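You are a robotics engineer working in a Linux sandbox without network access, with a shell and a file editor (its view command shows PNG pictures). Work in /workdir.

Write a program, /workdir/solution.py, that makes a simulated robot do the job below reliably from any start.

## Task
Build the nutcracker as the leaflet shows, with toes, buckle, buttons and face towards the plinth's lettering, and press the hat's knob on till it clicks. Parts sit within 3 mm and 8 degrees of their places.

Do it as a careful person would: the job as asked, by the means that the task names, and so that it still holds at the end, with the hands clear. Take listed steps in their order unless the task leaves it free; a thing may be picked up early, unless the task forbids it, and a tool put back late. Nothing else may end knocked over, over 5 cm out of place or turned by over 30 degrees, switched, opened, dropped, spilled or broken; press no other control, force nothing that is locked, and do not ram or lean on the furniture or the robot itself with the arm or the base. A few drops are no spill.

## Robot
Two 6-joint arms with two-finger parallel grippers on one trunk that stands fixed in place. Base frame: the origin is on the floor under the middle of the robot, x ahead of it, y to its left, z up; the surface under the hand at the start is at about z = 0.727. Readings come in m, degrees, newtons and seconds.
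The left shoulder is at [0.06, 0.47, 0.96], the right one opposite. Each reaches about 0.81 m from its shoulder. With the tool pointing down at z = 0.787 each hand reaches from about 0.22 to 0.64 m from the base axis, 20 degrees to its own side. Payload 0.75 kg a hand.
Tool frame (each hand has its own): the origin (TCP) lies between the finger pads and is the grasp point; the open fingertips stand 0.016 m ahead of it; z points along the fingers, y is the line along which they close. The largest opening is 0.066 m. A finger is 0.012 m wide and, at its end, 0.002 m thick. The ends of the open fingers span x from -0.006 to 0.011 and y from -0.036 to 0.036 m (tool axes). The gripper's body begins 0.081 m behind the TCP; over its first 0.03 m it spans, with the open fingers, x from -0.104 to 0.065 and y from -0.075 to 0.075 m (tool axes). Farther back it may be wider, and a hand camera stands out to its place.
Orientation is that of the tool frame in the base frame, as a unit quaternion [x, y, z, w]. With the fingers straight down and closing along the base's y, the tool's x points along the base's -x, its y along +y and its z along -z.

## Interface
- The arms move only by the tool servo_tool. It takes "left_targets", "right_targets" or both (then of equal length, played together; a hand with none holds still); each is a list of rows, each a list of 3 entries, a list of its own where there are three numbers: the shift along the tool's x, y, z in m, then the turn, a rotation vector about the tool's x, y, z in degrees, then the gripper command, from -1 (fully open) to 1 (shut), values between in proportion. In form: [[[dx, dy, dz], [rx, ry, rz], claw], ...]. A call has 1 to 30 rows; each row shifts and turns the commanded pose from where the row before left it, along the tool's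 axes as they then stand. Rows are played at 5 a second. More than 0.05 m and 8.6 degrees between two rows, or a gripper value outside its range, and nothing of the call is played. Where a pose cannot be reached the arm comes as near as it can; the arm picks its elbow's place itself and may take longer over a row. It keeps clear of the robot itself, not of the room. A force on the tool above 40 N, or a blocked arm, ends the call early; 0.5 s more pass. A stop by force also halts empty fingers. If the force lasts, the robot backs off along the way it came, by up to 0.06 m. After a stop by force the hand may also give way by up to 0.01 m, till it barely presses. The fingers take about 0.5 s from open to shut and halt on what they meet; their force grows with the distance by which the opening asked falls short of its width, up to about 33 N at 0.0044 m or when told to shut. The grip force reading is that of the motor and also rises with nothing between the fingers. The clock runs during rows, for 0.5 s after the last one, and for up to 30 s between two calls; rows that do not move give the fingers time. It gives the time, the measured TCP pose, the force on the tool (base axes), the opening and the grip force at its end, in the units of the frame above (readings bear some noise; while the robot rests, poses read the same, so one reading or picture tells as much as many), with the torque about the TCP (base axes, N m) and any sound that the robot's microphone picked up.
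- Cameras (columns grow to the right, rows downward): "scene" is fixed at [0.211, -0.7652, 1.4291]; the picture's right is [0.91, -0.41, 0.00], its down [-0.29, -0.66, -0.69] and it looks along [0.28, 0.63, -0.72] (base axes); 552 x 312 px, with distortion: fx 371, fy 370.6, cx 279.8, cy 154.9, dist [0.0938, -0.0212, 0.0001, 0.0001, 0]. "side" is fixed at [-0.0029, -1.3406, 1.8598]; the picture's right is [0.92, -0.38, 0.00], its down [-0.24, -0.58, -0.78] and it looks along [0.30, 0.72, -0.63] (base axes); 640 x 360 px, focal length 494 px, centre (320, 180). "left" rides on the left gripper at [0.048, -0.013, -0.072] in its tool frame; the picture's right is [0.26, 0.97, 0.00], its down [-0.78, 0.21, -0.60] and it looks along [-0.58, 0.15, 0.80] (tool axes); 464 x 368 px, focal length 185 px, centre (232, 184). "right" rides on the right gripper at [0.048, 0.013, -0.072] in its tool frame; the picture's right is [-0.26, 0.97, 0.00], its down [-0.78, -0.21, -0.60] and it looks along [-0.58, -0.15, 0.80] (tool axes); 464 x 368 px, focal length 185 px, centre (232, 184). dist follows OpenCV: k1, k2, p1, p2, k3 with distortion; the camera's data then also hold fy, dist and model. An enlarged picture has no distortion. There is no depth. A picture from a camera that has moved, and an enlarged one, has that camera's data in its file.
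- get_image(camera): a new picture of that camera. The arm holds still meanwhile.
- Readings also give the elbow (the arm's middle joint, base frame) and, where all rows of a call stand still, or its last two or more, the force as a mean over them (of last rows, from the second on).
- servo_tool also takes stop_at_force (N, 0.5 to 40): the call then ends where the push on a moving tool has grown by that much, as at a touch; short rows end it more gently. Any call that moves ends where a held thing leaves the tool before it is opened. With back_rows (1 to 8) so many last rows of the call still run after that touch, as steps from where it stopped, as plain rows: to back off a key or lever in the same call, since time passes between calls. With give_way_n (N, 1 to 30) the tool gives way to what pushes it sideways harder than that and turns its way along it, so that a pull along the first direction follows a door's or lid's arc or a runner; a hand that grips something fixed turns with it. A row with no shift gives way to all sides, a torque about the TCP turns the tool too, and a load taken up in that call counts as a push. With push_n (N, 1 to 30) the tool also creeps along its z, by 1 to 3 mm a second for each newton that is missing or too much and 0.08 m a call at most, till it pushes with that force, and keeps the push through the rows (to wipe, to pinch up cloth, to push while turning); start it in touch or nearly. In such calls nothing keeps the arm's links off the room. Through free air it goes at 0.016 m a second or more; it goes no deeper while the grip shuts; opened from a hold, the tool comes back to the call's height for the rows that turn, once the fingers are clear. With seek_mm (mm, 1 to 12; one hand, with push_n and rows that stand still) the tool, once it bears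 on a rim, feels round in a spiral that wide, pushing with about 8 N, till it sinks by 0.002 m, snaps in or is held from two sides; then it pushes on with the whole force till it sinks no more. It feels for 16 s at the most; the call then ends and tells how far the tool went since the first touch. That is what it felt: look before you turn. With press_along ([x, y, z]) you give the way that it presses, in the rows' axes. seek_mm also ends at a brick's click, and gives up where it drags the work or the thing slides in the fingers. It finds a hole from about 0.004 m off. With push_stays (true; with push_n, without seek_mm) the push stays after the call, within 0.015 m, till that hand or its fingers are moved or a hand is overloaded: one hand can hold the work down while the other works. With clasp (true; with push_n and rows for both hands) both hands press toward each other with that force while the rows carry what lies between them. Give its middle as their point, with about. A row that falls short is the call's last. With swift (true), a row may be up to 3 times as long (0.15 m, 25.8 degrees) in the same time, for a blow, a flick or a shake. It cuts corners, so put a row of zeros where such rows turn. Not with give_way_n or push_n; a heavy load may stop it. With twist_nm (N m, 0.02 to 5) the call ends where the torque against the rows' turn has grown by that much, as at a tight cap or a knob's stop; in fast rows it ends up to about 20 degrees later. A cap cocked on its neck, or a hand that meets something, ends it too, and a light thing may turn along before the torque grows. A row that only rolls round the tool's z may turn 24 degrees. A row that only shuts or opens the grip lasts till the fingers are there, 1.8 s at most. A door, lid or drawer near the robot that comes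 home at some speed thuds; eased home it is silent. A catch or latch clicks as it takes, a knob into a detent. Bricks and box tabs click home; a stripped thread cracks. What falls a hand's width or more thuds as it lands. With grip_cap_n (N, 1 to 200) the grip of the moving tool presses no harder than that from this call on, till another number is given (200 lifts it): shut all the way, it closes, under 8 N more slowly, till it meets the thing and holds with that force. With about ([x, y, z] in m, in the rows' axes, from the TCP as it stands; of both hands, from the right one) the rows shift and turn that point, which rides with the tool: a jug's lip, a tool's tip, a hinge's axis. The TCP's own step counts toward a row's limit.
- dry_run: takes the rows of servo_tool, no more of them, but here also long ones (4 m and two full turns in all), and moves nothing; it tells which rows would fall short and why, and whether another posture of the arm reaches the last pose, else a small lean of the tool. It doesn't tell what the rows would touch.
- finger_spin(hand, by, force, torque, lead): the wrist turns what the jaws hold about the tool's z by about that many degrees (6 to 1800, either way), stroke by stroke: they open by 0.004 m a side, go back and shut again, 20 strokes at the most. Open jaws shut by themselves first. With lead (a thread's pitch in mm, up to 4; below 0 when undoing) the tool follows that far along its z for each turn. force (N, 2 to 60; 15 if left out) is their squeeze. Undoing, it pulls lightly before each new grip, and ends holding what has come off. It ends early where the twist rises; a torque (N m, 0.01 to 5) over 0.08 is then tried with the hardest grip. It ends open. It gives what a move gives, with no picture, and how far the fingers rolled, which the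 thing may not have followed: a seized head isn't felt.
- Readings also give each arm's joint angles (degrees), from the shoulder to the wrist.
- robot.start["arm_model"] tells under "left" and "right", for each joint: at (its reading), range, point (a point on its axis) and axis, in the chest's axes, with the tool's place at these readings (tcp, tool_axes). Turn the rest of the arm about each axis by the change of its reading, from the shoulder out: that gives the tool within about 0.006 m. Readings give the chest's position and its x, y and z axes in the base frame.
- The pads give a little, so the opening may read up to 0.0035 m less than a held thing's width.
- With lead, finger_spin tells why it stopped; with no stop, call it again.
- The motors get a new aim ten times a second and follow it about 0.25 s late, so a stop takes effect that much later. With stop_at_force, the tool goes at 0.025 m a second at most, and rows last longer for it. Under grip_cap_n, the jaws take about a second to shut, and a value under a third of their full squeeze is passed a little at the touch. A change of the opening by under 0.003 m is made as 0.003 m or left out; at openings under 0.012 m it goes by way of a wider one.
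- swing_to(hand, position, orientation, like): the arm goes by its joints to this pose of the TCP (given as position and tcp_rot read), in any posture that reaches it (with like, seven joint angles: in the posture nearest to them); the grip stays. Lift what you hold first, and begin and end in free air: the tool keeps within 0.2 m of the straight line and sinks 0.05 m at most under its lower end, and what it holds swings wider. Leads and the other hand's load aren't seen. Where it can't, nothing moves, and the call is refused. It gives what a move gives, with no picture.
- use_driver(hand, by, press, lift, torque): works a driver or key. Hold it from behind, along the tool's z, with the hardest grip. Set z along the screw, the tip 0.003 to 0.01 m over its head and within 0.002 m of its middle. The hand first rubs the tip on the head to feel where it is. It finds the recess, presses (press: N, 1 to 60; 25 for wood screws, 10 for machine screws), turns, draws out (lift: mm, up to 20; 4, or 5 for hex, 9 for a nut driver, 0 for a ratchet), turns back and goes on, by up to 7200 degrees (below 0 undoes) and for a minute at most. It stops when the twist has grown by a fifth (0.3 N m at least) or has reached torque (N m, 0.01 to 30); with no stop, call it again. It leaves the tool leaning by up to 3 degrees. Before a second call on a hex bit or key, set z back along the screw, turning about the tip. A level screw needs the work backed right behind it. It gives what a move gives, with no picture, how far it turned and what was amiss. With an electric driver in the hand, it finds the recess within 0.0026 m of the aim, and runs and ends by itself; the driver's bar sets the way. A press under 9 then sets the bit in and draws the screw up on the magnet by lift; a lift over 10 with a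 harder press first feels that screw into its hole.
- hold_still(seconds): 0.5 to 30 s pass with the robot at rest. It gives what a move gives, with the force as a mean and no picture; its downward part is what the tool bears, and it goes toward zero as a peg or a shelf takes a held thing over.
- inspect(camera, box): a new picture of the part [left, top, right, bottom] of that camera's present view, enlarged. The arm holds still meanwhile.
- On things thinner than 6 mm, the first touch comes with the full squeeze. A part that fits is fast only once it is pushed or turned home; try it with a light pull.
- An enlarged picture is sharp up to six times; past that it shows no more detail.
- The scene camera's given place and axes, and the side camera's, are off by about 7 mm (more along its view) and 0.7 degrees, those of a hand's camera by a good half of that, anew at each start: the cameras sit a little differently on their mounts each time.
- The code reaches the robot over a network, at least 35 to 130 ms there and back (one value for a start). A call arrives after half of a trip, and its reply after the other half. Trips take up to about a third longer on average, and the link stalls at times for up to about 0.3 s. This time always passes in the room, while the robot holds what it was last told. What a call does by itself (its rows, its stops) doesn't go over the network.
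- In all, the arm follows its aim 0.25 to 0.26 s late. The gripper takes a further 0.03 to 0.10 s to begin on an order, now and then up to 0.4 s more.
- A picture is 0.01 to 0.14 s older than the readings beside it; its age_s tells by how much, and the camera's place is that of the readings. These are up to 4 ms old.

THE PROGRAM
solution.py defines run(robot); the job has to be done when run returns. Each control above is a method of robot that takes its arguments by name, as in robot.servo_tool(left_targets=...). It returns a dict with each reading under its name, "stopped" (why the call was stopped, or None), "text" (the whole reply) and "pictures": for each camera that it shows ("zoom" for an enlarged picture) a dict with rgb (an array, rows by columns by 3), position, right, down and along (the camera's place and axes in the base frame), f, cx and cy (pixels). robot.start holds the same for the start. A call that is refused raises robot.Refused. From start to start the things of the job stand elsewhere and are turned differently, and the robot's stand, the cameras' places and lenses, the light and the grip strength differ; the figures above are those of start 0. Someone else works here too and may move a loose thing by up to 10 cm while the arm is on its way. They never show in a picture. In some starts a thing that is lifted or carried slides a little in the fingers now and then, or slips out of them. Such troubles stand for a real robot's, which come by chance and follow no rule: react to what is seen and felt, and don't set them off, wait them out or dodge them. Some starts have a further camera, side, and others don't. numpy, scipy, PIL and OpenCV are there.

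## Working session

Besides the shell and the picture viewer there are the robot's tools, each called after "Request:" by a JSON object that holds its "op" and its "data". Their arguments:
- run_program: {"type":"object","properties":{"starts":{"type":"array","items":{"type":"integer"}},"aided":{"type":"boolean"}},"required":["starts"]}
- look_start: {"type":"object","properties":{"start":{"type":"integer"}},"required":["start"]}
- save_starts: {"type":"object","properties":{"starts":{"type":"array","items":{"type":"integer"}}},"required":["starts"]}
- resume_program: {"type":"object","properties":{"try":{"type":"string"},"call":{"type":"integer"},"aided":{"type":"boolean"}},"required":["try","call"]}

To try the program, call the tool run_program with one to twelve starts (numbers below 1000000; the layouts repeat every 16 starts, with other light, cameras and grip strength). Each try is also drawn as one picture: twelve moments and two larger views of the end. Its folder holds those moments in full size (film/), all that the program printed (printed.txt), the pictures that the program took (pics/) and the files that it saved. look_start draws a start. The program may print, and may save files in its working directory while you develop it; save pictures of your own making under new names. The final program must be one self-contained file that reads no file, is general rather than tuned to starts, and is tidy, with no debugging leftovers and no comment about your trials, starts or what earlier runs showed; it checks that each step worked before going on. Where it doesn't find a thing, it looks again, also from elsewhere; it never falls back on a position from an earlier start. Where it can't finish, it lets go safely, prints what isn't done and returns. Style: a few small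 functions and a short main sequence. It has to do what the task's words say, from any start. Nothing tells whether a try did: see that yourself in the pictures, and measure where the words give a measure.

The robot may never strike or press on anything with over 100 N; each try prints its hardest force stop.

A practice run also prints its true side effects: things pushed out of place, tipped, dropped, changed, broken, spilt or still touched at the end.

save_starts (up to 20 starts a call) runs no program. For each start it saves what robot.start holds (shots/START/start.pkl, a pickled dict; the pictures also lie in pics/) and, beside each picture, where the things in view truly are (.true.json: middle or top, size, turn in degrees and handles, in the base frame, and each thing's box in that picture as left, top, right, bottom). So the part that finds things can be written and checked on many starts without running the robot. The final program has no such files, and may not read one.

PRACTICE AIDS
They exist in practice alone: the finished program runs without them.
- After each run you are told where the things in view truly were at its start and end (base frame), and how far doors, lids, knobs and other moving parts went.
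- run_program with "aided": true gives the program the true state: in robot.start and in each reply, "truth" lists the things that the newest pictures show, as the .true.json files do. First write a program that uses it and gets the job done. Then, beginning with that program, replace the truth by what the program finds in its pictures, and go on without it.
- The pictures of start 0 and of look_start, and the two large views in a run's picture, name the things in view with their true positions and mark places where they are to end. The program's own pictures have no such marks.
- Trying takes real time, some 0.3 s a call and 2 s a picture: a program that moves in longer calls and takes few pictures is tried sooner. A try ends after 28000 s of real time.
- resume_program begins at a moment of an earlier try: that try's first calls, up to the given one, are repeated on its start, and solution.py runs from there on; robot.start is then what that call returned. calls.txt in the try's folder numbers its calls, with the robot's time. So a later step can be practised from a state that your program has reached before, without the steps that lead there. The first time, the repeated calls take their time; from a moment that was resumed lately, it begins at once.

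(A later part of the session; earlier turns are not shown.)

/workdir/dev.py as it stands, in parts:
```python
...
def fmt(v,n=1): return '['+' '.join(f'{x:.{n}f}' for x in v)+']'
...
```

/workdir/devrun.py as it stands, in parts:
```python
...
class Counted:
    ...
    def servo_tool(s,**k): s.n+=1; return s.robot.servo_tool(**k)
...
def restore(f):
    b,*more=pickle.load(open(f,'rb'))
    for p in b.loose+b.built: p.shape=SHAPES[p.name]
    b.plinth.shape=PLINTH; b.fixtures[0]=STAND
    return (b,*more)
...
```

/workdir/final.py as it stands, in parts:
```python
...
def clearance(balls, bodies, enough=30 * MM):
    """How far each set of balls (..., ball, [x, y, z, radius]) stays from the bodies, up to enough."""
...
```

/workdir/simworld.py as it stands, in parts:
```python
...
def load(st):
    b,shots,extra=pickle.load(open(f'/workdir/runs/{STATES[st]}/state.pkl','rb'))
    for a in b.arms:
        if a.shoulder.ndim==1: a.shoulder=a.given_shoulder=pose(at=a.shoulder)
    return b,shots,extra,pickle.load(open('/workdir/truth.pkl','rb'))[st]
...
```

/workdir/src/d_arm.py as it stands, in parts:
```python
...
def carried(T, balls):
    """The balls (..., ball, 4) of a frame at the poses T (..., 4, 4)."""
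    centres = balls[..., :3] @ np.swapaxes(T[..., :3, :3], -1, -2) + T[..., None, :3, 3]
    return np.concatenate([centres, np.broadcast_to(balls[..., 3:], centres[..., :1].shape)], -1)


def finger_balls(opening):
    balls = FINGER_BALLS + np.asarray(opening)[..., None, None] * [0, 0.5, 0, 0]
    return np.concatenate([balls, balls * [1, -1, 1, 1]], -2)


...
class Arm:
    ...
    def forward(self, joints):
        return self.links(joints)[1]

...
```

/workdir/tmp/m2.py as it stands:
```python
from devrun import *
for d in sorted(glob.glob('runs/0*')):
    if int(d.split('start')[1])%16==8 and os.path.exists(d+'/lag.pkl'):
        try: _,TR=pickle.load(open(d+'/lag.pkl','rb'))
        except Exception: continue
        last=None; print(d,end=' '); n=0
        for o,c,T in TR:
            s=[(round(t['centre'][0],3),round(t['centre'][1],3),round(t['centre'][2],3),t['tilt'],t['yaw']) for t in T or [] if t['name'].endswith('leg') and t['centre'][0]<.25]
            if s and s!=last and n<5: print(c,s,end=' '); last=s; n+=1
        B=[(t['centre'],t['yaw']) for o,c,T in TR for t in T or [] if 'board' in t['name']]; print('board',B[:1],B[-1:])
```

Request:
{"op": "run_program", "data": {"starts": [232,248,241,245,221,312], "aided": true}}

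```text
start 232: the program ran to its end; ended at 1977 s after 1032 calls; force stops 1, the hardest at 47 N; side effects: none; picture: runs/040_start232/film.png
truly, at the start (base frame, m): green plinth middle [0.339, 0.186, 0.801], turned 27.0 degrees; black boot middle [0.294, 0.382, 0.759], turned -115.0 degrees; white leg middle [0.323, 0.298, 0.758], turned -32.0 degrees; black boot middle [0.436, 0.354, 0.759], turned -142.0 degrees; white leg middle [0.181, 0.405, 0.758], turned 15.0 degrees; belted coat skirt middle [0.397, 0.417, 0.756], turned 21.0 degrees; red chest middle [0.535, 0.023, 0.772], turned 28.0 degrees; red arm middle [0.605, -0.129, 0.765], turned -21.0 degrees; red arm middle [0.525, -0.138, 0.765], turned -33.0 degrees; painted head middle [0.326, -0.038, 0.764], turned 139.0 degrees; tall black hat middle [0.521, 0.257, 0.763], turned -93.0 degrees; blue drum middle [0.329, 0.474, 0.756], turned 36.0 degrees; gold hat knob middle [0.553, 0.106, 0.746], turned 176.0 degrees; grey project board middle [0.383, 0.2, 0.732], turned -78.0 degrees
truly, at the end (base frame, m): green plinth middle [0.35, 0.186, 0.801], turned 25.0 degrees; black boot middle [0.336, 0.183, 0.789], turned 26.0 degrees; white leg middle [0.333, 0.189, 0.831], turned 28.0 degrees; black boot middle [0.362, 0.194, 0.789], turned 26.0 degrees; white leg middle [0.187, 0.392, 0.744], turned 158.0 degrees; belted coat skirt middle [0.41, 0.418, 0.756], turned 19.0 degrees; red chest middle [0.54, 0.02, 0.772], turned 27.0 degrees; red arm middle [0.605, -0.129, 0.765], turned -21.0 degrees; red arm middle [0.525, -0.138, 0.765], turned -33.0 degrees; painted head middle [0.33, -0.036, 0.765], turned 137.0 degrees; tall black hat middle [0.531, 0.254,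 0.763], turned -95.0 degrees; blue drum middle [0.342, 0.476, 0.756], turned 35.0 degrees; gold hat knob middle [0.612, 0.105, 0.735], turned -167.0 degrees

start 248: the program ran to its end; ended at 1882 s after 919 calls; force stops 0; side effects: none; picture: runs/040_start248/film.png
truly, at the start (base frame, m): green plinth middle [0.336, 0.188, 0.797], turned 27.0 degrees; black boot middle [0.29, 0.383, 0.756], turned -115.0 degrees; white leg middle [0.32, 0.299, 0.755], turned -31.0 degrees; black boot middle [0.433, 0.355, 0.756], turned -142.0 degrees; white leg middle [0.178, 0.405, 0.754], turned 2.0 degrees; belted coat skirt middle [0.394, 0.419, 0.752], turned 21.0 degrees; red chest middle [0.533, 0.024, 0.768], turned 29.0 degrees; red arm middle [0.604, -0.128, 0.762], turned -21.0 degrees; red arm middle [0.524, -0.138, 0.762], turned -33.0 degrees; painted head middle [0.324, -0.036, 0.761], turned 139.0 degrees; tall black hat middle [0.518, 0.259, 0.759], turned -93.0 degrees; blue drum middle [0.325, 0.475, 0.753], turned 36.0 degrees; gold hat knob middle [0.551, 0.107, 0.743], turned 176.0 degrees; grey project board middle [0.38, 0.201, 0.729], turned -77.0 degrees
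truly, at the end (base frame, m): green plinth middle [0.342, 0.189, 0.797], turned 26.0 degrees; black boot middle [0.329, 0.184, 0.786], turned 26.0 degrees; white leg middle [0.325, 0.191, 0.827], turned 34.0 degrees; black boot middle [0.354, 0.197, 0.786], turned 28.0 degrees; belted coat skirt middle [0.402, 0.419, 0.752], turned 20.0 degrees; red chest middle [0.537, 0.024, 0.768], turned 28.0 degrees; red arm middle [0.604, -0.128, 0.762], turned -21.0 degrees; red arm middle [0.524, -0.138, 0.762], turned -33.0 degrees; painted head middle [0.327, -0.035, 0.761], turned 138.0 degrees; tall black hat middle [0.524, 0.258, 0.759], turned -94.0 degrees; blue drum middle [0.333, 0.477, 0.753], turned 35.0 degrees; gold hat knob middle [0.555, 0.107, 0.743], turned 176.0 degrees

start 241: the program ran to its end; ended at 2282 s after 1283 calls; force stops 0; side effects: none; picture: runs/040_start241/film.png
truly, at the start (base frame, m): green plinth middle [0.377, 0.173, 0.801], turned -173.0 degrees; black boot middle [0.285, 0.336, 0.759], turned -72.0 degrees; white leg middle [0.404, 0.291, 0.758], turned -84.0 degrees; black boot middle [0.556, 0.219, 0.759], turned -38.0 degrees; white leg middle [0.261, 0.254, 0.758], turned -129.0 degrees; belted coat skirt middle [0.516, 0.292, 0.756], turned -60.0 degrees; red chest middle [0.562, -0.027, 0.772], turned 83.0 degrees; red arm middle [0.502, -0.191, 0.765], turned -121.0 degrees; red arm middle [0.427, -0.246, 0.765], turned -158.0 degrees; painted head middle [0.419, -0.066, 0.764], turned 93.0 degrees; tall black hat middle [0.312, 0.028, 0.763], turned -48.0 degrees; blue drum middle [0.442, 0.501, 0.744], turned 103.0 degrees; gold hat knob middle [0.542, 0.118, 0.746], turned 167.0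 degrees; grey project board middle [0.418, 0.142, 0.732], turned -84.0 degrees; nutcracker leaflet middle [0.74, -0.046, 0.859], turned -88.0 degrees
truly, at the end (base frame, m): green plinth middle [0.425, 0.121, 0.801], turned -173.0 degrees; black boot middle [0.411, 0.117, 0.789], turned -174.0 degrees; white leg middle [0.44, 0.113, 0.83], turned 63.0 degrees; black boot middle [0.439, 0.121, 0.789], turned -173.0 degrees; white leg middle [0.412, 0.11, 0.83], turned 97.0 degrees; belted coat skirt middle [0.426, 0.111, 0.867], turned -172.0 degrees; red chest middle [0.426, 0.111, 0.907], turned -170.0 degrees; red arm middle [0.465, 0.118, 0.906], turned -119.0 degrees; red arm middle [0.388, 0.105, 0.906], turned 160.0 degrees; painted head middle [0.426, 0.115, 0.955], turned -170.0 degrees; tall black hat middle [0.427, 0.111, 0.995], turned -78.0 degrees; blue drum middle [0.367, 0.139, 0.778], turned -90.0 degrees; gold hat knob middle [0.427, 0.111, 1.024], turned 119.0 degrees

start 245: the program ran to its end; ended at 2265 s after 1220 calls; force stops 0; side effects: none; picture: runs/040_start245/film.png
truly, at the start (base frame, m): green plinth middle [0.471, -0.029, 0.812], turned -122.0 degrees; black boot middle [0.589, 0.09, 0.771], turned -115.0 degrees; white leg middle [0.513, 0.114, 0.77], turned -36.0 degrees; black boot middle [0.408, 0.124, 0.771], turned -178.0 degrees; white leg middle [0.481, 0.321, 0.749], turned -126.0 degrees; belted coat skirt middle [0.692, 0.092, 0.767], turned 11.0 degrees; red chest middle [0.437, -0.191, 0.783], turned -122.0 degrees; red arm middle [0.26, -0.345, 0.777], turned -152.0 degrees; red arm middle [0.391, -0.39, 0.777], turned 71.0 degrees; painted head middle [0.573, -0.252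, 0.756], turned 62.0 degrees; tall black hat middle [0.284, -0.103, 0.774], turned -167.0 degrees; blue drum middle [0.662, 0.28, 0.754], turned -36.0 degrees; gold hat knob middle [0.361, -0.025, 0.758], turned 43.0 degrees; grey project board middle [0.471, -0.029, 0.744], turned -122.0 degrees; nutcracker leaflet middle [0.733, -0.276, 0.87], turned -109.0 degrees
truly, at the end (base frame, m): green plinth middle [0.473, -0.03, 0.812], turned -122.0 degrees; black boot middle [0.482, -0.02, 0.801], turned -120.0 degrees; white leg middle [0.489, -0.023, 0.842], turned -41.0 degrees; black boot middle [0.467, -0.043, 0.801], turned -122.0 degrees; white leg middle [0.473, -0.047, 0.842], turned 24.0 degrees; belted coat skirt middle [0.481, -0.035, 0.879], turned -123.0 degrees; red chest middle [0.481, -0.035, 0.919], turned -123.0 degrees; red arm middle [0.46, -0.067, 0.917], turned 85.0 degrees; red arm middle [0.502, -0.002, 0.917], turned 159.0 degrees; painted head middle [0.478, -0.033, 0.966], turned -123.0 degrees; tall black hat middle [0.48, -0.035, 1.007], turned 100.0 degrees; blue drum middle [0.422, -0.063, 0.79], turned -10.0 degrees; gold hat knob middle [0.48, -0.035, 1.035], turned -83.0 degrees

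start 221: the program ran to its end; ended at 1928 s after 1105 calls; force stops 0; side effects: none; picture: runs/040_start221/film.png
truly, at the start (base frame, m): green plinth middle [0.446, 0.041, 0.811], turned -169.0 degrees; black boot middle [0.583, 0.083, 0.769], turned 136.0 degrees; white leg middle [0.483, 0.151, 0.768], turned -83.0 degrees; black boot middle [0.463, 0.232, 0.769], turned -63.0 degrees; white leg middle [0.299, 0.172, 0.747], turned -87.0 degrees; belted coat skirt middle [0.642, -0.005, 0.766], turned 5.0 degrees; red chest middle [0.625, -0.204, 0.782], turned -94.0 degrees; red arm middle [0.637, -0.371, 0.775], turned 139.0 degrees; red arm middle [0.485, -0.287, 0.779], turned -83.0 degrees; painted head middle [0.501, -0.095, 0.774], turned 92.0 degrees; tall black hat middle [0.414, -0.226, 0.773], turned -173.0 degrees; blue drum middle [0.569, 0.327, 0.766], turned -132.0 degrees; gold hat knob middle [0.547, -0.193, 0.756], turned -148.0 degrees; grey project board middle [0.502, 0.003, 0.742], turned -83.0 degrees
truly, at the end (base frame, m): green plinth middle [0.446, 0.041, 0.811], turned -169.0 degrees; black boot middle [0.461, 0.041, 0.799], turned -171.0 degrees; white leg middle [0.462, 0.034, 0.84], turned -2.0 degrees; black boot middle [0.433, 0.035, 0.799], turned -169.0 degrees; white leg middle [0.435, 0.028, 0.84], turned 149.0 degrees; belted coat skirt middle [0.448, 0.031, 0.877], turned -169.0 degrees; red chest middle [0.449, 0.031, 0.917], turned -171.0 degrees; red arm middle [0.411, 0.025, 0.916], turned -132.0 degrees; red arm middle [0.487, 0.037, 0.916], turned 7.0 degrees; painted head middle [0.448, 0.034, 0.965], turned -171.0 degrees; tall black hat middle [0.449, 0.031, 1.006], turned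 -94.0 degrees; blue drum middle [0.388, 0.054, 0.788], turned -172.0 degrees; gold hat knob middle [0.449, 0.031, 1.034], turned -80.0 degrees

start 312: the program ran to its end; ended at 2315 s after 1280 calls; force stops 0; side effects: none; picture: runs/040_start312/film.png
truly, at the start (base frame, m): green plinth middle [0.335, 0.188, 0.813], turned 27.0 degrees; black boot middle [0.289, 0.384, 0.772], turned -115.0 degrees; white leg middle [0.319, 0.3, 0.771], turned -31.0 degrees; black boot middle [0.431, 0.356, 0.772], turned -142.0 degrees; white leg middle [0.19, 0.407, 0.771], turned 14.0 degrees; belted coat skirt middle [0.393, 0.42, 0.768], turned 21.0 degrees; red chest middle [0.532, 0.025, 0.784], turned 29.0 degrees; red arm middle [0.604, -0.128, 0.778], turned -21.0 degrees; red arm middle [0.524, -0.138, 0.778], turned -33.0 degrees; painted head middle [0.323, -0.036, 0.777], turned 139.0 degrees; tall black hat middle [0.517, 0.26, 0.776], turned -93.0 degrees; blue drum middle [0.324, 0.476, 0.769], turned 36.0 degrees; gold hat knob middle [0.548, 0.109, 0.759], turned 176.0 degrees; grey project board middle [0.379, 0.202, 0.745], turned -77.0 degrees
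truly, at the end (base frame, m): green plinth middle [0.336, 0.191, 0.813], turned 27.0 degrees; black boot middle [0.322, 0.187, 0.802], turned 26.0 degrees; white leg middle [0.319, 0.194, 0.843], turned -132.0 degrees; black boot middle [0.347, 0.2, 0.802], turned 27.0 degrees; white leg middle [0.344, 0.206, 0.843], turned 37.0 degrees; belted coat skirt middle [0.331, 0.2, 0.88], turned 27.0 degrees; red chest middle [0.331, 0.2, 0.92], turned 28.0 degrees; red arm middle [0.366, 0.218, 0.919], turned -84.0 degrees; red arm middle [0.297, 0.182, 0.919], turned -22.0 degrees; painted head middle [0.333, 0.197, 0.968], turned 28.0 degrees; tall black hat middle [0.331, 0.2, 1.008], turned -98.0 degrees; blue drum middle [0.397, 0.193, 0.791], turned 133.0 degrees; gold hat knob middle [0.331, 0.2, 1.036], turned 56.0 degrees
```

```bash
cd /workdir; ./py tmp/audit.py 040 | cut -c1-700; sed -i "s/runs\/0\*/runs\/040*/; s/n<5/n<14/" tmp/m2.py; ./py tmp/m2.py; sed -n '/== 3 leg/,$p' runs/040_start232/log.txt | cut -c1-170 | head -50
```

```text
221 | votes [0.47 0.00] ; 31r:skirt32(0mm2d) ; skirt:grip0.023/0.0109 ; 32h:skirt36(2mm33d) ; lag 8 ; OK ; c1102
232 | votes [0.00 0.41] ; SITS boot [-0.2 -0.2 0.2 6.8] ; boot:tries2 ; votes [0.00 0.29] ; lag 8 ; 35r:leg28(0mm1d) ; leg:settle[10.9  0.6  7.5] ; lag 9 ; Trouble: the left arm was stopped: stopped in row 4 (left hand): the force on the tool passed its limit at 47 N (the readings are from after the stop); the commanded pose is now the measured one. ; SOUND 'thud' ; Trouble: the leg is not in the fingers. ; Trouble: the left arm was stopped: stopped in row 2 (left hand): the arm was blocked (arm near the robot's body); the commanded pose is now the measured one. ; votes [0.00 0.41] ; Trouble: no grasp takes the leg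 to its place. ; votes [0.00 0.79] ; Trouble: no grasp takes the leg to its pl
241 | boot:stir10 ; OK ; c1280
245 | votes [0.00 -0.27] ; 34r:skirt28(1mm2d) ; 35r:skirt32(1mm1d) ; skirt:grip0.023/0.0109 ; 36h:skirt41(3mm35d) ; lag 7 ; arm:stir2 ; head:R90f(6.6)>head:R50(3.3)>head:R30(0.6) ; OK ; c1217
248 | 6r:leg63(2mm12d) ; lag 12 ; lag 20 ; Trouble: something is in the way under the left hand. ; lag 20 ; lag 12 ; lag 15 ; lag 8 ; 11r:boot79(4mm8d) ; votes [0.00 0.58] ; Trouble: no grasp takes the leg to its place. ; votes [0.00 0.50] ; votes [0.00 0.71] ; Trouble: no grasp takes the leg to its place. ; votes [0.00 0.69] ; votes [0.66 0.00] ; Trouble: no grasp takes the leg to its place. ; VERDICT FAIL bo2/+0 bo1/+2 le1 le28 sk256/-6 ch297/+2 ar413 ar409 he299/+112 ha305 kn364t90 dr295 ; c916
312 | 9h:leg29(7mm10d) ; SITS boot [-0.2 0.2 0.4 9.0] ; boot:tries2 ; chest:settle[ 0.  -1.4  1.8] ; lag 8 ; OK ; c1277
runs/040_start232 11 [(0.166, 0.408, 0.737, 90, 99.0)] 609 [(0.224, 0.404, 0.781, 91, 103.0)] 638 [(0.187, 0.392, 0.744, 112, 158.0)] board [([0.392, 0.201, 0.732], -79.0)] [([0.392, 0.201, 0.732], -79.0)]
runs/040_start248 11 [(0.179, 0.406, 0.754, 6, 2.0)] 18 [(0.18, 0.407, 0.754, 7, 2.0)] 30 [(0.18, 0.407, 0.754, 8, 2.0)] 46 [(0.181, 0.407, 0.754, 9, 2.0)] 65 [(0.181, 0.407, 0.754, 10, 2.0)] 94 [(0.181, 0.407, 0.754, 11, 2.0)] 110 [(0.182, 0.407, 0.754, 11, 2.0)] 119 [(0.182, 0.407, 0.754, 12, 2.0)] 127 [(0.182, 0.408, 0.754, 12, 2.0)] 195 [(0.177, 0.407, 0.751, 28, 0.0)] 288 [(0.177, 0.407, 0.751, 29, 0.0)] 304 [(0.177, 0.407, 0.751, 29, -1.0)] 324 [(0.16, 0.394, 0.734, 90, -72.0)] board [([0.382, 0.202, 0.729], -78.0)] [([0.385, 0.202, 0.729], -78.0)]
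runs/040_start312 6 [(0.19, 0.407, 0.771, 0, 14.0)] 217 [(0.207, 0.408, 0.87, 0, 11.0)] board [([0.379, 0.202, 0.745], -77.0)] [([0.379, 0.202, 0.745], -77.0)]
== 3 leg call 557 pics 139 t 1024 cpu 213 wall 1147
other 0.534 0.144
other 0.534 0.515
obs33 examine leg:0.53 [-39.7 -6.5 0.3 2.9 -13.8 -179.2] alt [0.96]
ring 0.86 35 0.033
votes [0.00 0.29]
plan leg:LP140s(15.6) rest
obs34 resting leg:0.46 [0.3 -0.3 -0.7 -0.2 0.9 -0.3] 
lag 8
obs35 resting leg:0.28 [-0.3 -0.2 0.2 0.1 -0.6 0.1] 
  settle [10.9 0.6 7.5]
  settle [10.9 0.6 7.5]
  settle [10.9 0.6 7.5]
  settle [10.9 0.6 7.5]
  settle [10.9 0.6 7.5]
  settle [10.9 0.6 7.5]
  settle [10.9 0.6 7.5]
  settle [10.9 0.6 7.5]
grip 0.023 0.0209 24.3
lag 9
obs36 held leg:0.52 [0.3 0.1 0.0 0.1 -0.5 -0.5] 
Trouble: the left arm was stopped: stopped in row 4 (left hand): the force on the tool passed its limit at 47 N (the readings are from after the stop); the commanded pose
obs37 held leg:0.44 [0.9 0.8 1.2 0.7 -0.4 -1.9] 
SOUND 'thud'
Trouble: the leg is not in the fingers.
Trouble: the left arm was stopped: stopped in row 2 (left hand): the arm was blocked (arm near the robot's body); the commanded pose is now the measured one.
work 0.551 [0.1 0.7 0.9]
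survey leg69(t67) arm66 arm62 chest58 hat49 drum39 skirt36 knob33(t93) head32 cpu 378
obs38 examine hat:0.71 [0.6 -1.4 -0.2 -0.1 -0.2 -0.0] alt [0.00]
other 0.539 0.494
other 0.539 0.27
obs39 examine drum:0.54 [1.4 -0.6 -0.6 0.3 0.5 0.0] alt [0.00]
other 0.48 0.438
other 0.48 0.102
obs40 examine skirt:0.48 [0.6 -1.0 -1.6 -1.2 0.5 -0.3] alt [0.53]
obs41 examine knob:0.62 [-0.3 -0.3 0.1 2.8 0.4 2.7] alt [0.00]
obs42 examine head:0.61 [-0.6 -1.0 -0.3 -0.0 0.5 1.2] alt [0.00]
== 2 leg call 753 pics 196 t 1413 cpu 387 wall 1615
obs43 examine leg:0.60 [0.3 -1.0 0.1 1.1 -0.1 0.0] alt [0.00]
obs44 sight leg:0.59 [0.5 1.0 -0.6 -1.2 -0.3 -0.0] plinth:0.49 [1.4 -0.6 -0.4 -0.4 -0.4 -0.2] 
SITS leg [-0.3 -0.0 0.1 0.1]
== 3 leg call 775 pics 202 t 1468 cpu 390 wall 1654
obs45 examine leg:0.60 [0.5 -0.6 -2.0 -0.4 0.5 0.3] alt [0.99]
ring 0.93 36 0.036
votes [0.00 0.41]
Trouble: no grasp takes the leg to its place.
work 0.558 [-1.4 -0.1 0.0]
survey chest75 arm68 leg68(t67) knob66(t90) arm59 hat47 skirt42 drum40 head31 cpu 534
obs46 examine hat:0.67 [0.4 -0.9 -0.2 -0.2 -0.2 -0.0] alt [0.00]
other 0.476 0.47
```

```bash
cd /workdir && cat > tmp/m5.py <<'E'
from devrun import *
d=sys.argv[1]; t0,t1=map(float,sys.argv[2:4])
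L,_=pickle.load(open(d+'/lag.pkl','rb')); b=restore(sorted(glob.glob(d+'/state*.pkl'))[0])[0]; A={a.side:a for a in b.arms}
for s,aim,m,t,F,h in L:
    if t0<t<t1 and s=='left':
        a=A[s]; q=m+a.offsets; T=a.forward(q); c=[clearance(carried(T,B),[STAND],.1)*1000 for B in (finger_balls(.033),PALM_BALLS[:14],PALM_BALLS[14:17],PALM_BALLS[17:])]
        print(round(t),fmt(m/DEG,0),fmt((aim-m)/DEG),fmt(T[:3,3]*1000,0),fmt(F,0),fmt(c,0),'H'*h)
E
./py tmp/m5.py runs/040_start232 1075 1175; sed -n '1,/== 0/p' runs/040_start248/log.txt | cut -c1-170 | grep -v other| head -40
```

```text
1088 [9 23 130 9 67 -162] [0.1 -1.4 0.2 0.2 0.1 -0.1] [236 407 801] [4 -0 -3] [42 73 100 57] 
1090 [10 30 130 9 67 -162] [0.2 -0.0 0.0 -0.1 0.5 -0.1] [213 410 780] [0 -1 1] [28 60 100 46] 
1090 [10 30 130 9 67 -162] [0.2 -0.0 0.0 -0.1 0.5 -0.1] [213 410 780] [1 0 2] [28 60 100 46] 
1092 [10 31 131 9 65 -162] [-0.0 0.0 -0.1 0.2 0.3 -0.3] [206 408 772] [2 -1 2] [26 55 100 40] 
1093 [10 32 131 10 64 -163] [0.4 -0.2 0.1 0.1 0.1 -0.3] [201 408 767] [2 1 2] [23 50 98 36] 
1094 [11 33 133 10 62 -163] [0.4 -0.0 0.2 0.1 0.1 0.1] [194 407 763] [2 -0 2] [19 43 91 28] 
1095 [11 33 134 10 60 -164] [0.5 -0.0 0.1 0.0 0.2 0.4] [186 407 758] [2 -0 1] [14 35 85 21] 
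1096 [11 34 134 11 60 -164] [0.6 0.5 0.6 0.2 -0.7 -0.2] [183 407 756] [2 0 1] [12 32 83 18] 
1096 [11 34 134 11 60 -164] [1.1 1.8 1.8 0.8 -2.9 -0.6] [183 407 756] [2 -0 2] [12 32 83 18] 
1097 [11 34 134 11 60 -164] [1.5 2.3 2.5 1.3 -3.5 -0.9] [183 407 756] [2 -0 2] [12 32 83 18] 
1098 [11 34 134 11 60 -164] [1.8 2.9 3.1 1.8 -4.1 -1.2] [183 407 756] [2 0 0] [12 32 83 18] 
1099 [11 34 134 11 60 -164] [2.2 3.5 3.7 2.2 -4.7 -1.5] [183 407 756] [3 0 2] [12 32 83 18] 
1100 [11 34 134 11 60 -164] [2.5 4.1 4.3 2.7 -5.3 -1.8] [183 407 756] [2 0 1] [12 32 83 18] 
1100 [11 34 134 11 60 -164] [2.9 4.7 4.9 3.1 -5.9 -2.1] [183 407 756] [2 -0 1] [12 32 83 18] 
1101 [11 34 134 11 60 -164] [3.2 5.3 5.5 3.6 -6.5 -2.4] [183 407 756] [2 -0 1] [12 32 83 18] 
1102 [11 34 134 11 60 -164] [3.6 5.9 6.1 4.0 -7.1 -2.7] [183 407 756] [2 0 1] [12 32 83 18] 
1103 [11 34 134 11 60 -164] [3.9 6.5 6.7 4.5 -7.7 -2.9] [183 407 756] [2 -0 1] [12 32 83 18] 
1104 [11 34 134 11 59 -164] [3.8 6.4 6.7 4.5 -7.7 -2.9] [182 407 755] [2 0 4] [12 31 83 17] H
1106 [12 31 134 10 62 -163] [3.5 4.9 6.2 4.0 -7.2 -2.3] [185 407 769] [-1 0 -4] [8 35 83 21] H
1107 [11 31 134 10 63 -163] [3.4 5.9 6.7 4.1 -7.2 -2.6] [185 405 769] [-0 -0 1] [8 35 82 21] H
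1108 [11 30 135 10 63 -163] [3.4 4.7 7.1 3.8 -7.2 -2.3] [187 406 774] [3 -2 -3] [8 36 84 24] H
1109 [11 30 133 10 64 -163] [3.2 5.6 6.2 3.6 -6.8 -2.2] [195 404 775] [-3 1 1] [14 44 92 29] H
1110 [11 31 132 10 65 -162] [2.8 5.3 6.5 3.5 -7.0 -2.2] [200 403 774] [-3 -0 2] [20 49 97 35] H
1111 [11 31 131 10 66 -162] [3.0 5.4 6.3 3.2 -7.0 -2.1] [204 405 775] [-2 0 1] [23 53 100 39] H
1112 [11 32 130 10 66 -162] [3.0 5.2 6.4 3.0 -7.0 -1.8] [210 405 773] [-4 0 2] [29 59 100 43] H
1113 [10 32 128 9 67 -162] [2.9 5.1 6.5 3.0 -6.8 -1.9] [217 405 773] [-4 -0 1] [35 65 100 43] H
1114 [10 32 127 9 68 -162] [2.7 4.9 6.6 3.0 -6.9 -1.8] [222 405 773] [-3 -0 2] [39 71 100 43] H
1115 [10 33 126 9 69 -162] [2.5 4.6 6.7 2.8 -6.8 -1.6] [228 404 773] [-4 -0 2] [45 77 100 47] H
1116 [10 33 125 9 69 -162] [2.6 4.8 6.6 2.5 -6.8 -1.4] [233 404 774] [-5 0 1] [49 82 100 53] H
1117 [10 34 123 9 70 -162] [2.6 4.5 6.7 2.3 -6.6 -1.1] [240 404 773] [-4 -0 2] [56 88 100 59] H
1118 [10 33 123 9 72 -162] [2.6 2.8 7.4 2.4 -6.7 -1.2] [238 404 778] [1 -1 -4] [52 88 100 60] H
1119 [10 31 123 9 73 -161] [2.8 2.8 7.8 2.4 -6.6 -1.3] [242 404 790] [2 -0 -4] [50 91 100 61] H
1120 [10 29 124 9 74 -161] [3.0 2.6 7.8 2.3 -6.4 -1.3] [241 404 800] [3 0 -5] [46 89 100 70] H
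1122 [10 23 124 9 74 -161] [2.7 1.7 7.7 2.3 -6.2 -1.1] [256 401 820] [1 0 -3] [63 97 100 77] H
1126 [22 13 119 29 69 -138] [3.5 -0.0 7.2 4.4 -4.4 -2.1] [297 275 879] [0 -0 -3] [99 100 100 100] H
1131 [34 2 114 50 65 -116] [3.9 -1.0 6.5 5.4 -2.9 -2.1] [283 151 993] [2 0 -2] [100 100 100 100] H
1134 [35 29 90 49 66 -114] [3.6 0.4 7.8 5.8 -3.4 -4.1] [372 89 914] [-4 3 -0] [100 100 100 100] H
1138 [34 58 66 49 67 -114] [3.9 0.1 9.4 6.3 -4.5 -5.2] [424 57 770] [-7 4 2] [100 100 100 100] H
1139 [35 56 73 57 63 -119] [3.4 1.7 2.2 -2.3 -0.2 0.5] [408 49 767] [17 -5 22] [100 100 100 100] H
1141 [35 56 75 59 62 -120] [3.4 5.6 2.6 -1.5 -3.7 -1.7] [408 49 767] [-5 3 3] [100 100 100 100] H
1143 [35 54 80 64 57 -120] [2.8 3.5 3.1 -2.8 -1.0 0.2] [408 49 766] [11 2 36] [100 100 100 100] H
1144 [35 54 80 63 57 -120] [2.5 2.7 2.4 -3.4 0.1 1.0] [408 49 766] [10 -4 24] [100 100 100 100] H
1146 [35 53 80 61 58 -118] [2.0 1.6 2.1 -1.7 0.3 0.7] [401 51 767] [7 -3 14] [100 100 100 100] H
1148 [38 50 84 61 54 -118] [-0.1 -1.6 0.9 0.6 -0.1 0.1] [385 46 768] [5 -4 -4] [100 100 100 100] H
1154 [37 1 131 61 53 -119] [-0.1 -0.6 0.2 0.0 0.3 0.7] [233 159 930] [4 -2 -1] [75 100 87 100] H
1158 [14 6 133 39 59 -146] [-0.3 0.3 0.3 -0.8 0.6 0.7] [284 299 870] [1 0 1] [74 82 100 100] H
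1162 [-10 12 134 16 65 -172] [-0.4 0.2 0.3 -1.2 1.0 -0.8] [257 446 832] [2 -0 1] [60 56 100 62] H
1165 [4 19 144 21 52 -172] [7.9 4.9 6.5 2.0 -7.6 -0.7] [194 397 784] [2 -0 1] [3 10 77 22] H
1166 [4 19 144 21 52 -172] [1.2 0.5 4.1 -0.9 -1.7 1.3] [193 397 783] [-2 0 0] [2 9 76 21] 
1167 [4 19 144 21 52 -172] [1.4 0.6 4.1 -1.0 -1.6 1.5] [193 397 783] [2 0 0] [2 9 76 21] 
1168 [3 18 142 20 56 -170] [1.0 -0.5 3.8 -1.1 -1.6 1.6] [200 402 792] [-2 0 -4] [7 17 83 29] 
1169 [2 16 140 18 59 -169] [0.9 -0.6 3.7 -1.3 -1.1 1.8] [212 407 803] [-2 0 -4] [17 28 95 40] 
1170 [0 15 138 17 62 -169] [1.1 -1.0 3.7 -1.5 -1.0 2.1] [222 412 814] [-2 -0 -3] [27 37 100 48] 
1172 [-1 -4 139 17 59 -170] [1.9 -1.7 3.5 -1.9 0.3 2.6] [267 415 868] [4 -0 -0] [66 85 100 43] 
calibrated 0.0 18 of 18 sup [0.70 0.82] [-0.9 -0.0 -0.3 2.5 2.6 -5.8][2.0 -0.2 0.5 -0.1 0.0 0.1] [1.2 -0.1 -0.4 -3.6 0.0 1.0][-2.0 0.2 -0.5 -0.3 0.1 0.2] t 198.1
work 0.608 [-1.1 -0.3 -0.1]
survey leg76 boot73 arm62 skirt61 arm60 leg60 chest58 boot55 hat50 drum41 knob39(t21) head34 cpu 100
obs1 examine hat:0.68 [1.5 -1.4 0.7 -0.7 0.3 -0.0] alt [0.00]
obs2 examine drum:0.54 [4.1 0.9 0.5 1.2 0.1 0.1] alt [0.00]
obs3 examine knob:0.45 [-1.8 -10.5 7.2 -85.1 79.6 60.2] alt [1.00]
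obs4 examine head:0.52 [0.3 0.5 -0.0 0.5 0.3 -0.5] alt [0.00]
obs5 examine leg:0.41 [4.9 0.6 -1.2 -0.9 -13.1 -3.1] alt [0.00]
plan leg:LP50fs(11.2) rest
obs6 resting leg:0.63 [-1.5 0.5 0.1 2.3 -6.5 10.1] 
lag 12
lag 20
Trouble: something is in the way under the left hand.
lag 20
lag 12
lag 15
lag 8
work 0.621 [2.1 0.0 0.5]
survey leg74 boot73 arm71 arm64 skirt62 leg58(t29) boot57 chest57 hat52 knob52(t25) drum41 head31 cpu 193
obs7 examine drum:0.60 [0.2 0.9 0.2 0.3 0.6 0.0] alt [0.00]
obs8 examine head:0.55 [-0.0 -0.2 -0.8 0.7 -0.3 1.0] alt [0.00]
== 0 boot call 304 pics 109 t 643 cpu 196 wall 1828
```

```bash
cd /workdir && awk '$2>1093 && $2<1098' runs/040_start232/calls.txt; cat > solution.py <<'E'
import sys; sys.path.insert(0,'/workdir')
import kin
def run(robot):
    for d in (0.003,0.003,0.01,-0.01):
        r=robot.servo_tool(left_targets=[[[0,0,d],[0,0,0],0],[[0,0,0],[0,0,0],0]])
        print(r['left_position'],r['stopped'],[l for l in r['text'].split('\n') if not l.startswith(('left_','right_','chest','time'))])
    print([k for k in r])
E
cat > tmp/m6.py <<'E'
from devrun import *
D=[]
for d in sorted(glob.glob('runs/03[567]*')):
    L,_=pickle.load(open(d+'/lag.pkl','rb')); D+=[(aim-m)/DEG for s,aim,m,*_ in L]
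for p in (0,.1,1,50,99,99.9,100): print(p,fmt(np.percentile(D,p,axis=0)))
E
./py tmp/m6.py
```

```text
580 1093.8 s servo_tool
581 1094.9 s servo_tool
582 1095.7 s servo_tool
583 1096.5 s servo_tool
584 1096.5 s inspect
585 1097.4 s servo_tool
0 [-1.1 -14.6 -2.7 -3.7 -1.5 -3.3]
0.1 [-0.7 -2.8 -1.7 -1.8 -1.0 -1.5]
1 [-0.4 -2.5 -1.3 -0.9 -0.7 -0.8]
50 [0.0 -0.5 -0.3 0.0 -0.0 -0.0]
99 [0.4 0.1 0.4 0.8 0.6 0.8]
99.9 [1.2 0.4 0.7 1.6 0.7 1.8]
100 [3.2 3.0 1.3 3.4 1.1 3.8]
```

Request:
{"op": "resume_program", "data": {"try": "040_start232", "call": 582, "aided": true}}

```text
start 232: the program ran to its end; ended at 1099 s after 4 calls; force stops 0; side effects: none; picture: runs/041_start232/film.png
truly, at the start (base frame, m): green plinth middle [0.339, 0.186, 0.801], turned 27.0 degrees; black boot middle [0.294, 0.382, 0.759], turned -115.0 degrees; white leg middle [0.323, 0.298, 0.758], turned -32.0 degrees; black boot middle [0.436, 0.354, 0.759], turned -142.0 degrees; white leg middle [0.181, 0.405, 0.758], turned 15.0 degrees; belted coat skirt middle [0.397, 0.417, 0.756], turned 21.0 degrees; red chest middle [0.535, 0.023, 0.772], turned 28.0 degrees; red arm middle [0.605, -0.129, 0.765], turned -21.0 degrees; red arm middle [0.525, -0.138, 0.765], turned -33.0 degrees; painted head middle [0.326, -0.038, 0.764], turned 139.0 degrees; tall black hat middle [0.521, 0.257, 0.763], turned -93.0 degrees; blue drum middle [0.329, 0.474, 0.756], turned 36.0 degrees; gold hat knob middle [0.553, 0.106, 0.746], turned 176.0 degrees; grey project board middle [0.383, 0.2, 0.732], turned -78.0 degrees
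truly, at the end (base frame, m): green plinth middle [0.35, 0.186, 0.801], turned 25.0 degrees; black boot middle [0.336, 0.183, 0.789], turned 26.0 degrees; white leg middle [0.333, 0.189, 0.831], turned 28.0 degrees; black boot middle [0.362, 0.194, 0.789], turned 26.0 degrees; white leg middle [0.166, 0.408, 0.737], turned 99.0 degrees; belted coat skirt middle [0.411, 0.418, 0.756], turned 19.0 degrees; red chest middle [0.54, 0.02, 0.772], turned 27.0 degrees; red arm middle [0.605, -0.129, 0.765], turned -21.0 degrees; red arm middle [0.525, -0.138, 0.765], turned -33.0 degrees; painted head middle [0.33, -0.036, 0.765], turned 137.0 degrees; tall black hat middle [0.531, 0.254, 0.763], turned -95.0 degrees; blue drum middle [0.342, 0.476, 0.756], turned 35.0 degrees; gold hat knob middle [0.612, 0.105, 0.735], turned -167.0 degrees; grey project board middle [0.392, 0.201, 0.732], turned -79.0 degrees
[0.1829, 0.4131, 0.7477] None ["left joints allow a turn about the tool's z of: [10.0, 0.0]"]
[0.1829, 0.4131, 0.7477] None ["left joints allow a turn about the tool's z of: [10.0, 0.0]"]
[0.1829, 0.4131, 0.7477] None ["left hand out of reach, approached as far as the arm can: row 1 (row 1: the arm would meet the robot's body; short by 0.01 m and 0.0 degrees)", "left joints allow a turn about the tool's z of: [10.0, 0.0]"]
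[0.1817, 0.4132, 0.7528] None ["left joints allow a turn about the tool's z of: [10.0, -10.0]"]
['stopped', 'text', 'time', 'left_position', 'left_tcp_rot', 'left_wrist_force', 'left_torque', 'left_grip_width', 'left_grasp_force', 'left_joint angles', 'left_elbow', 'right_position', 'right_tcp_rot', 'right_wrist_force', 'right_torque', 'right_grip_width', 'right_grasp_force', 'right_joint angles', 'right_elbow', "left joints allow a turn about the tool's z of", 'chest position', 'chest axes', 'truth', 'pictures']
```

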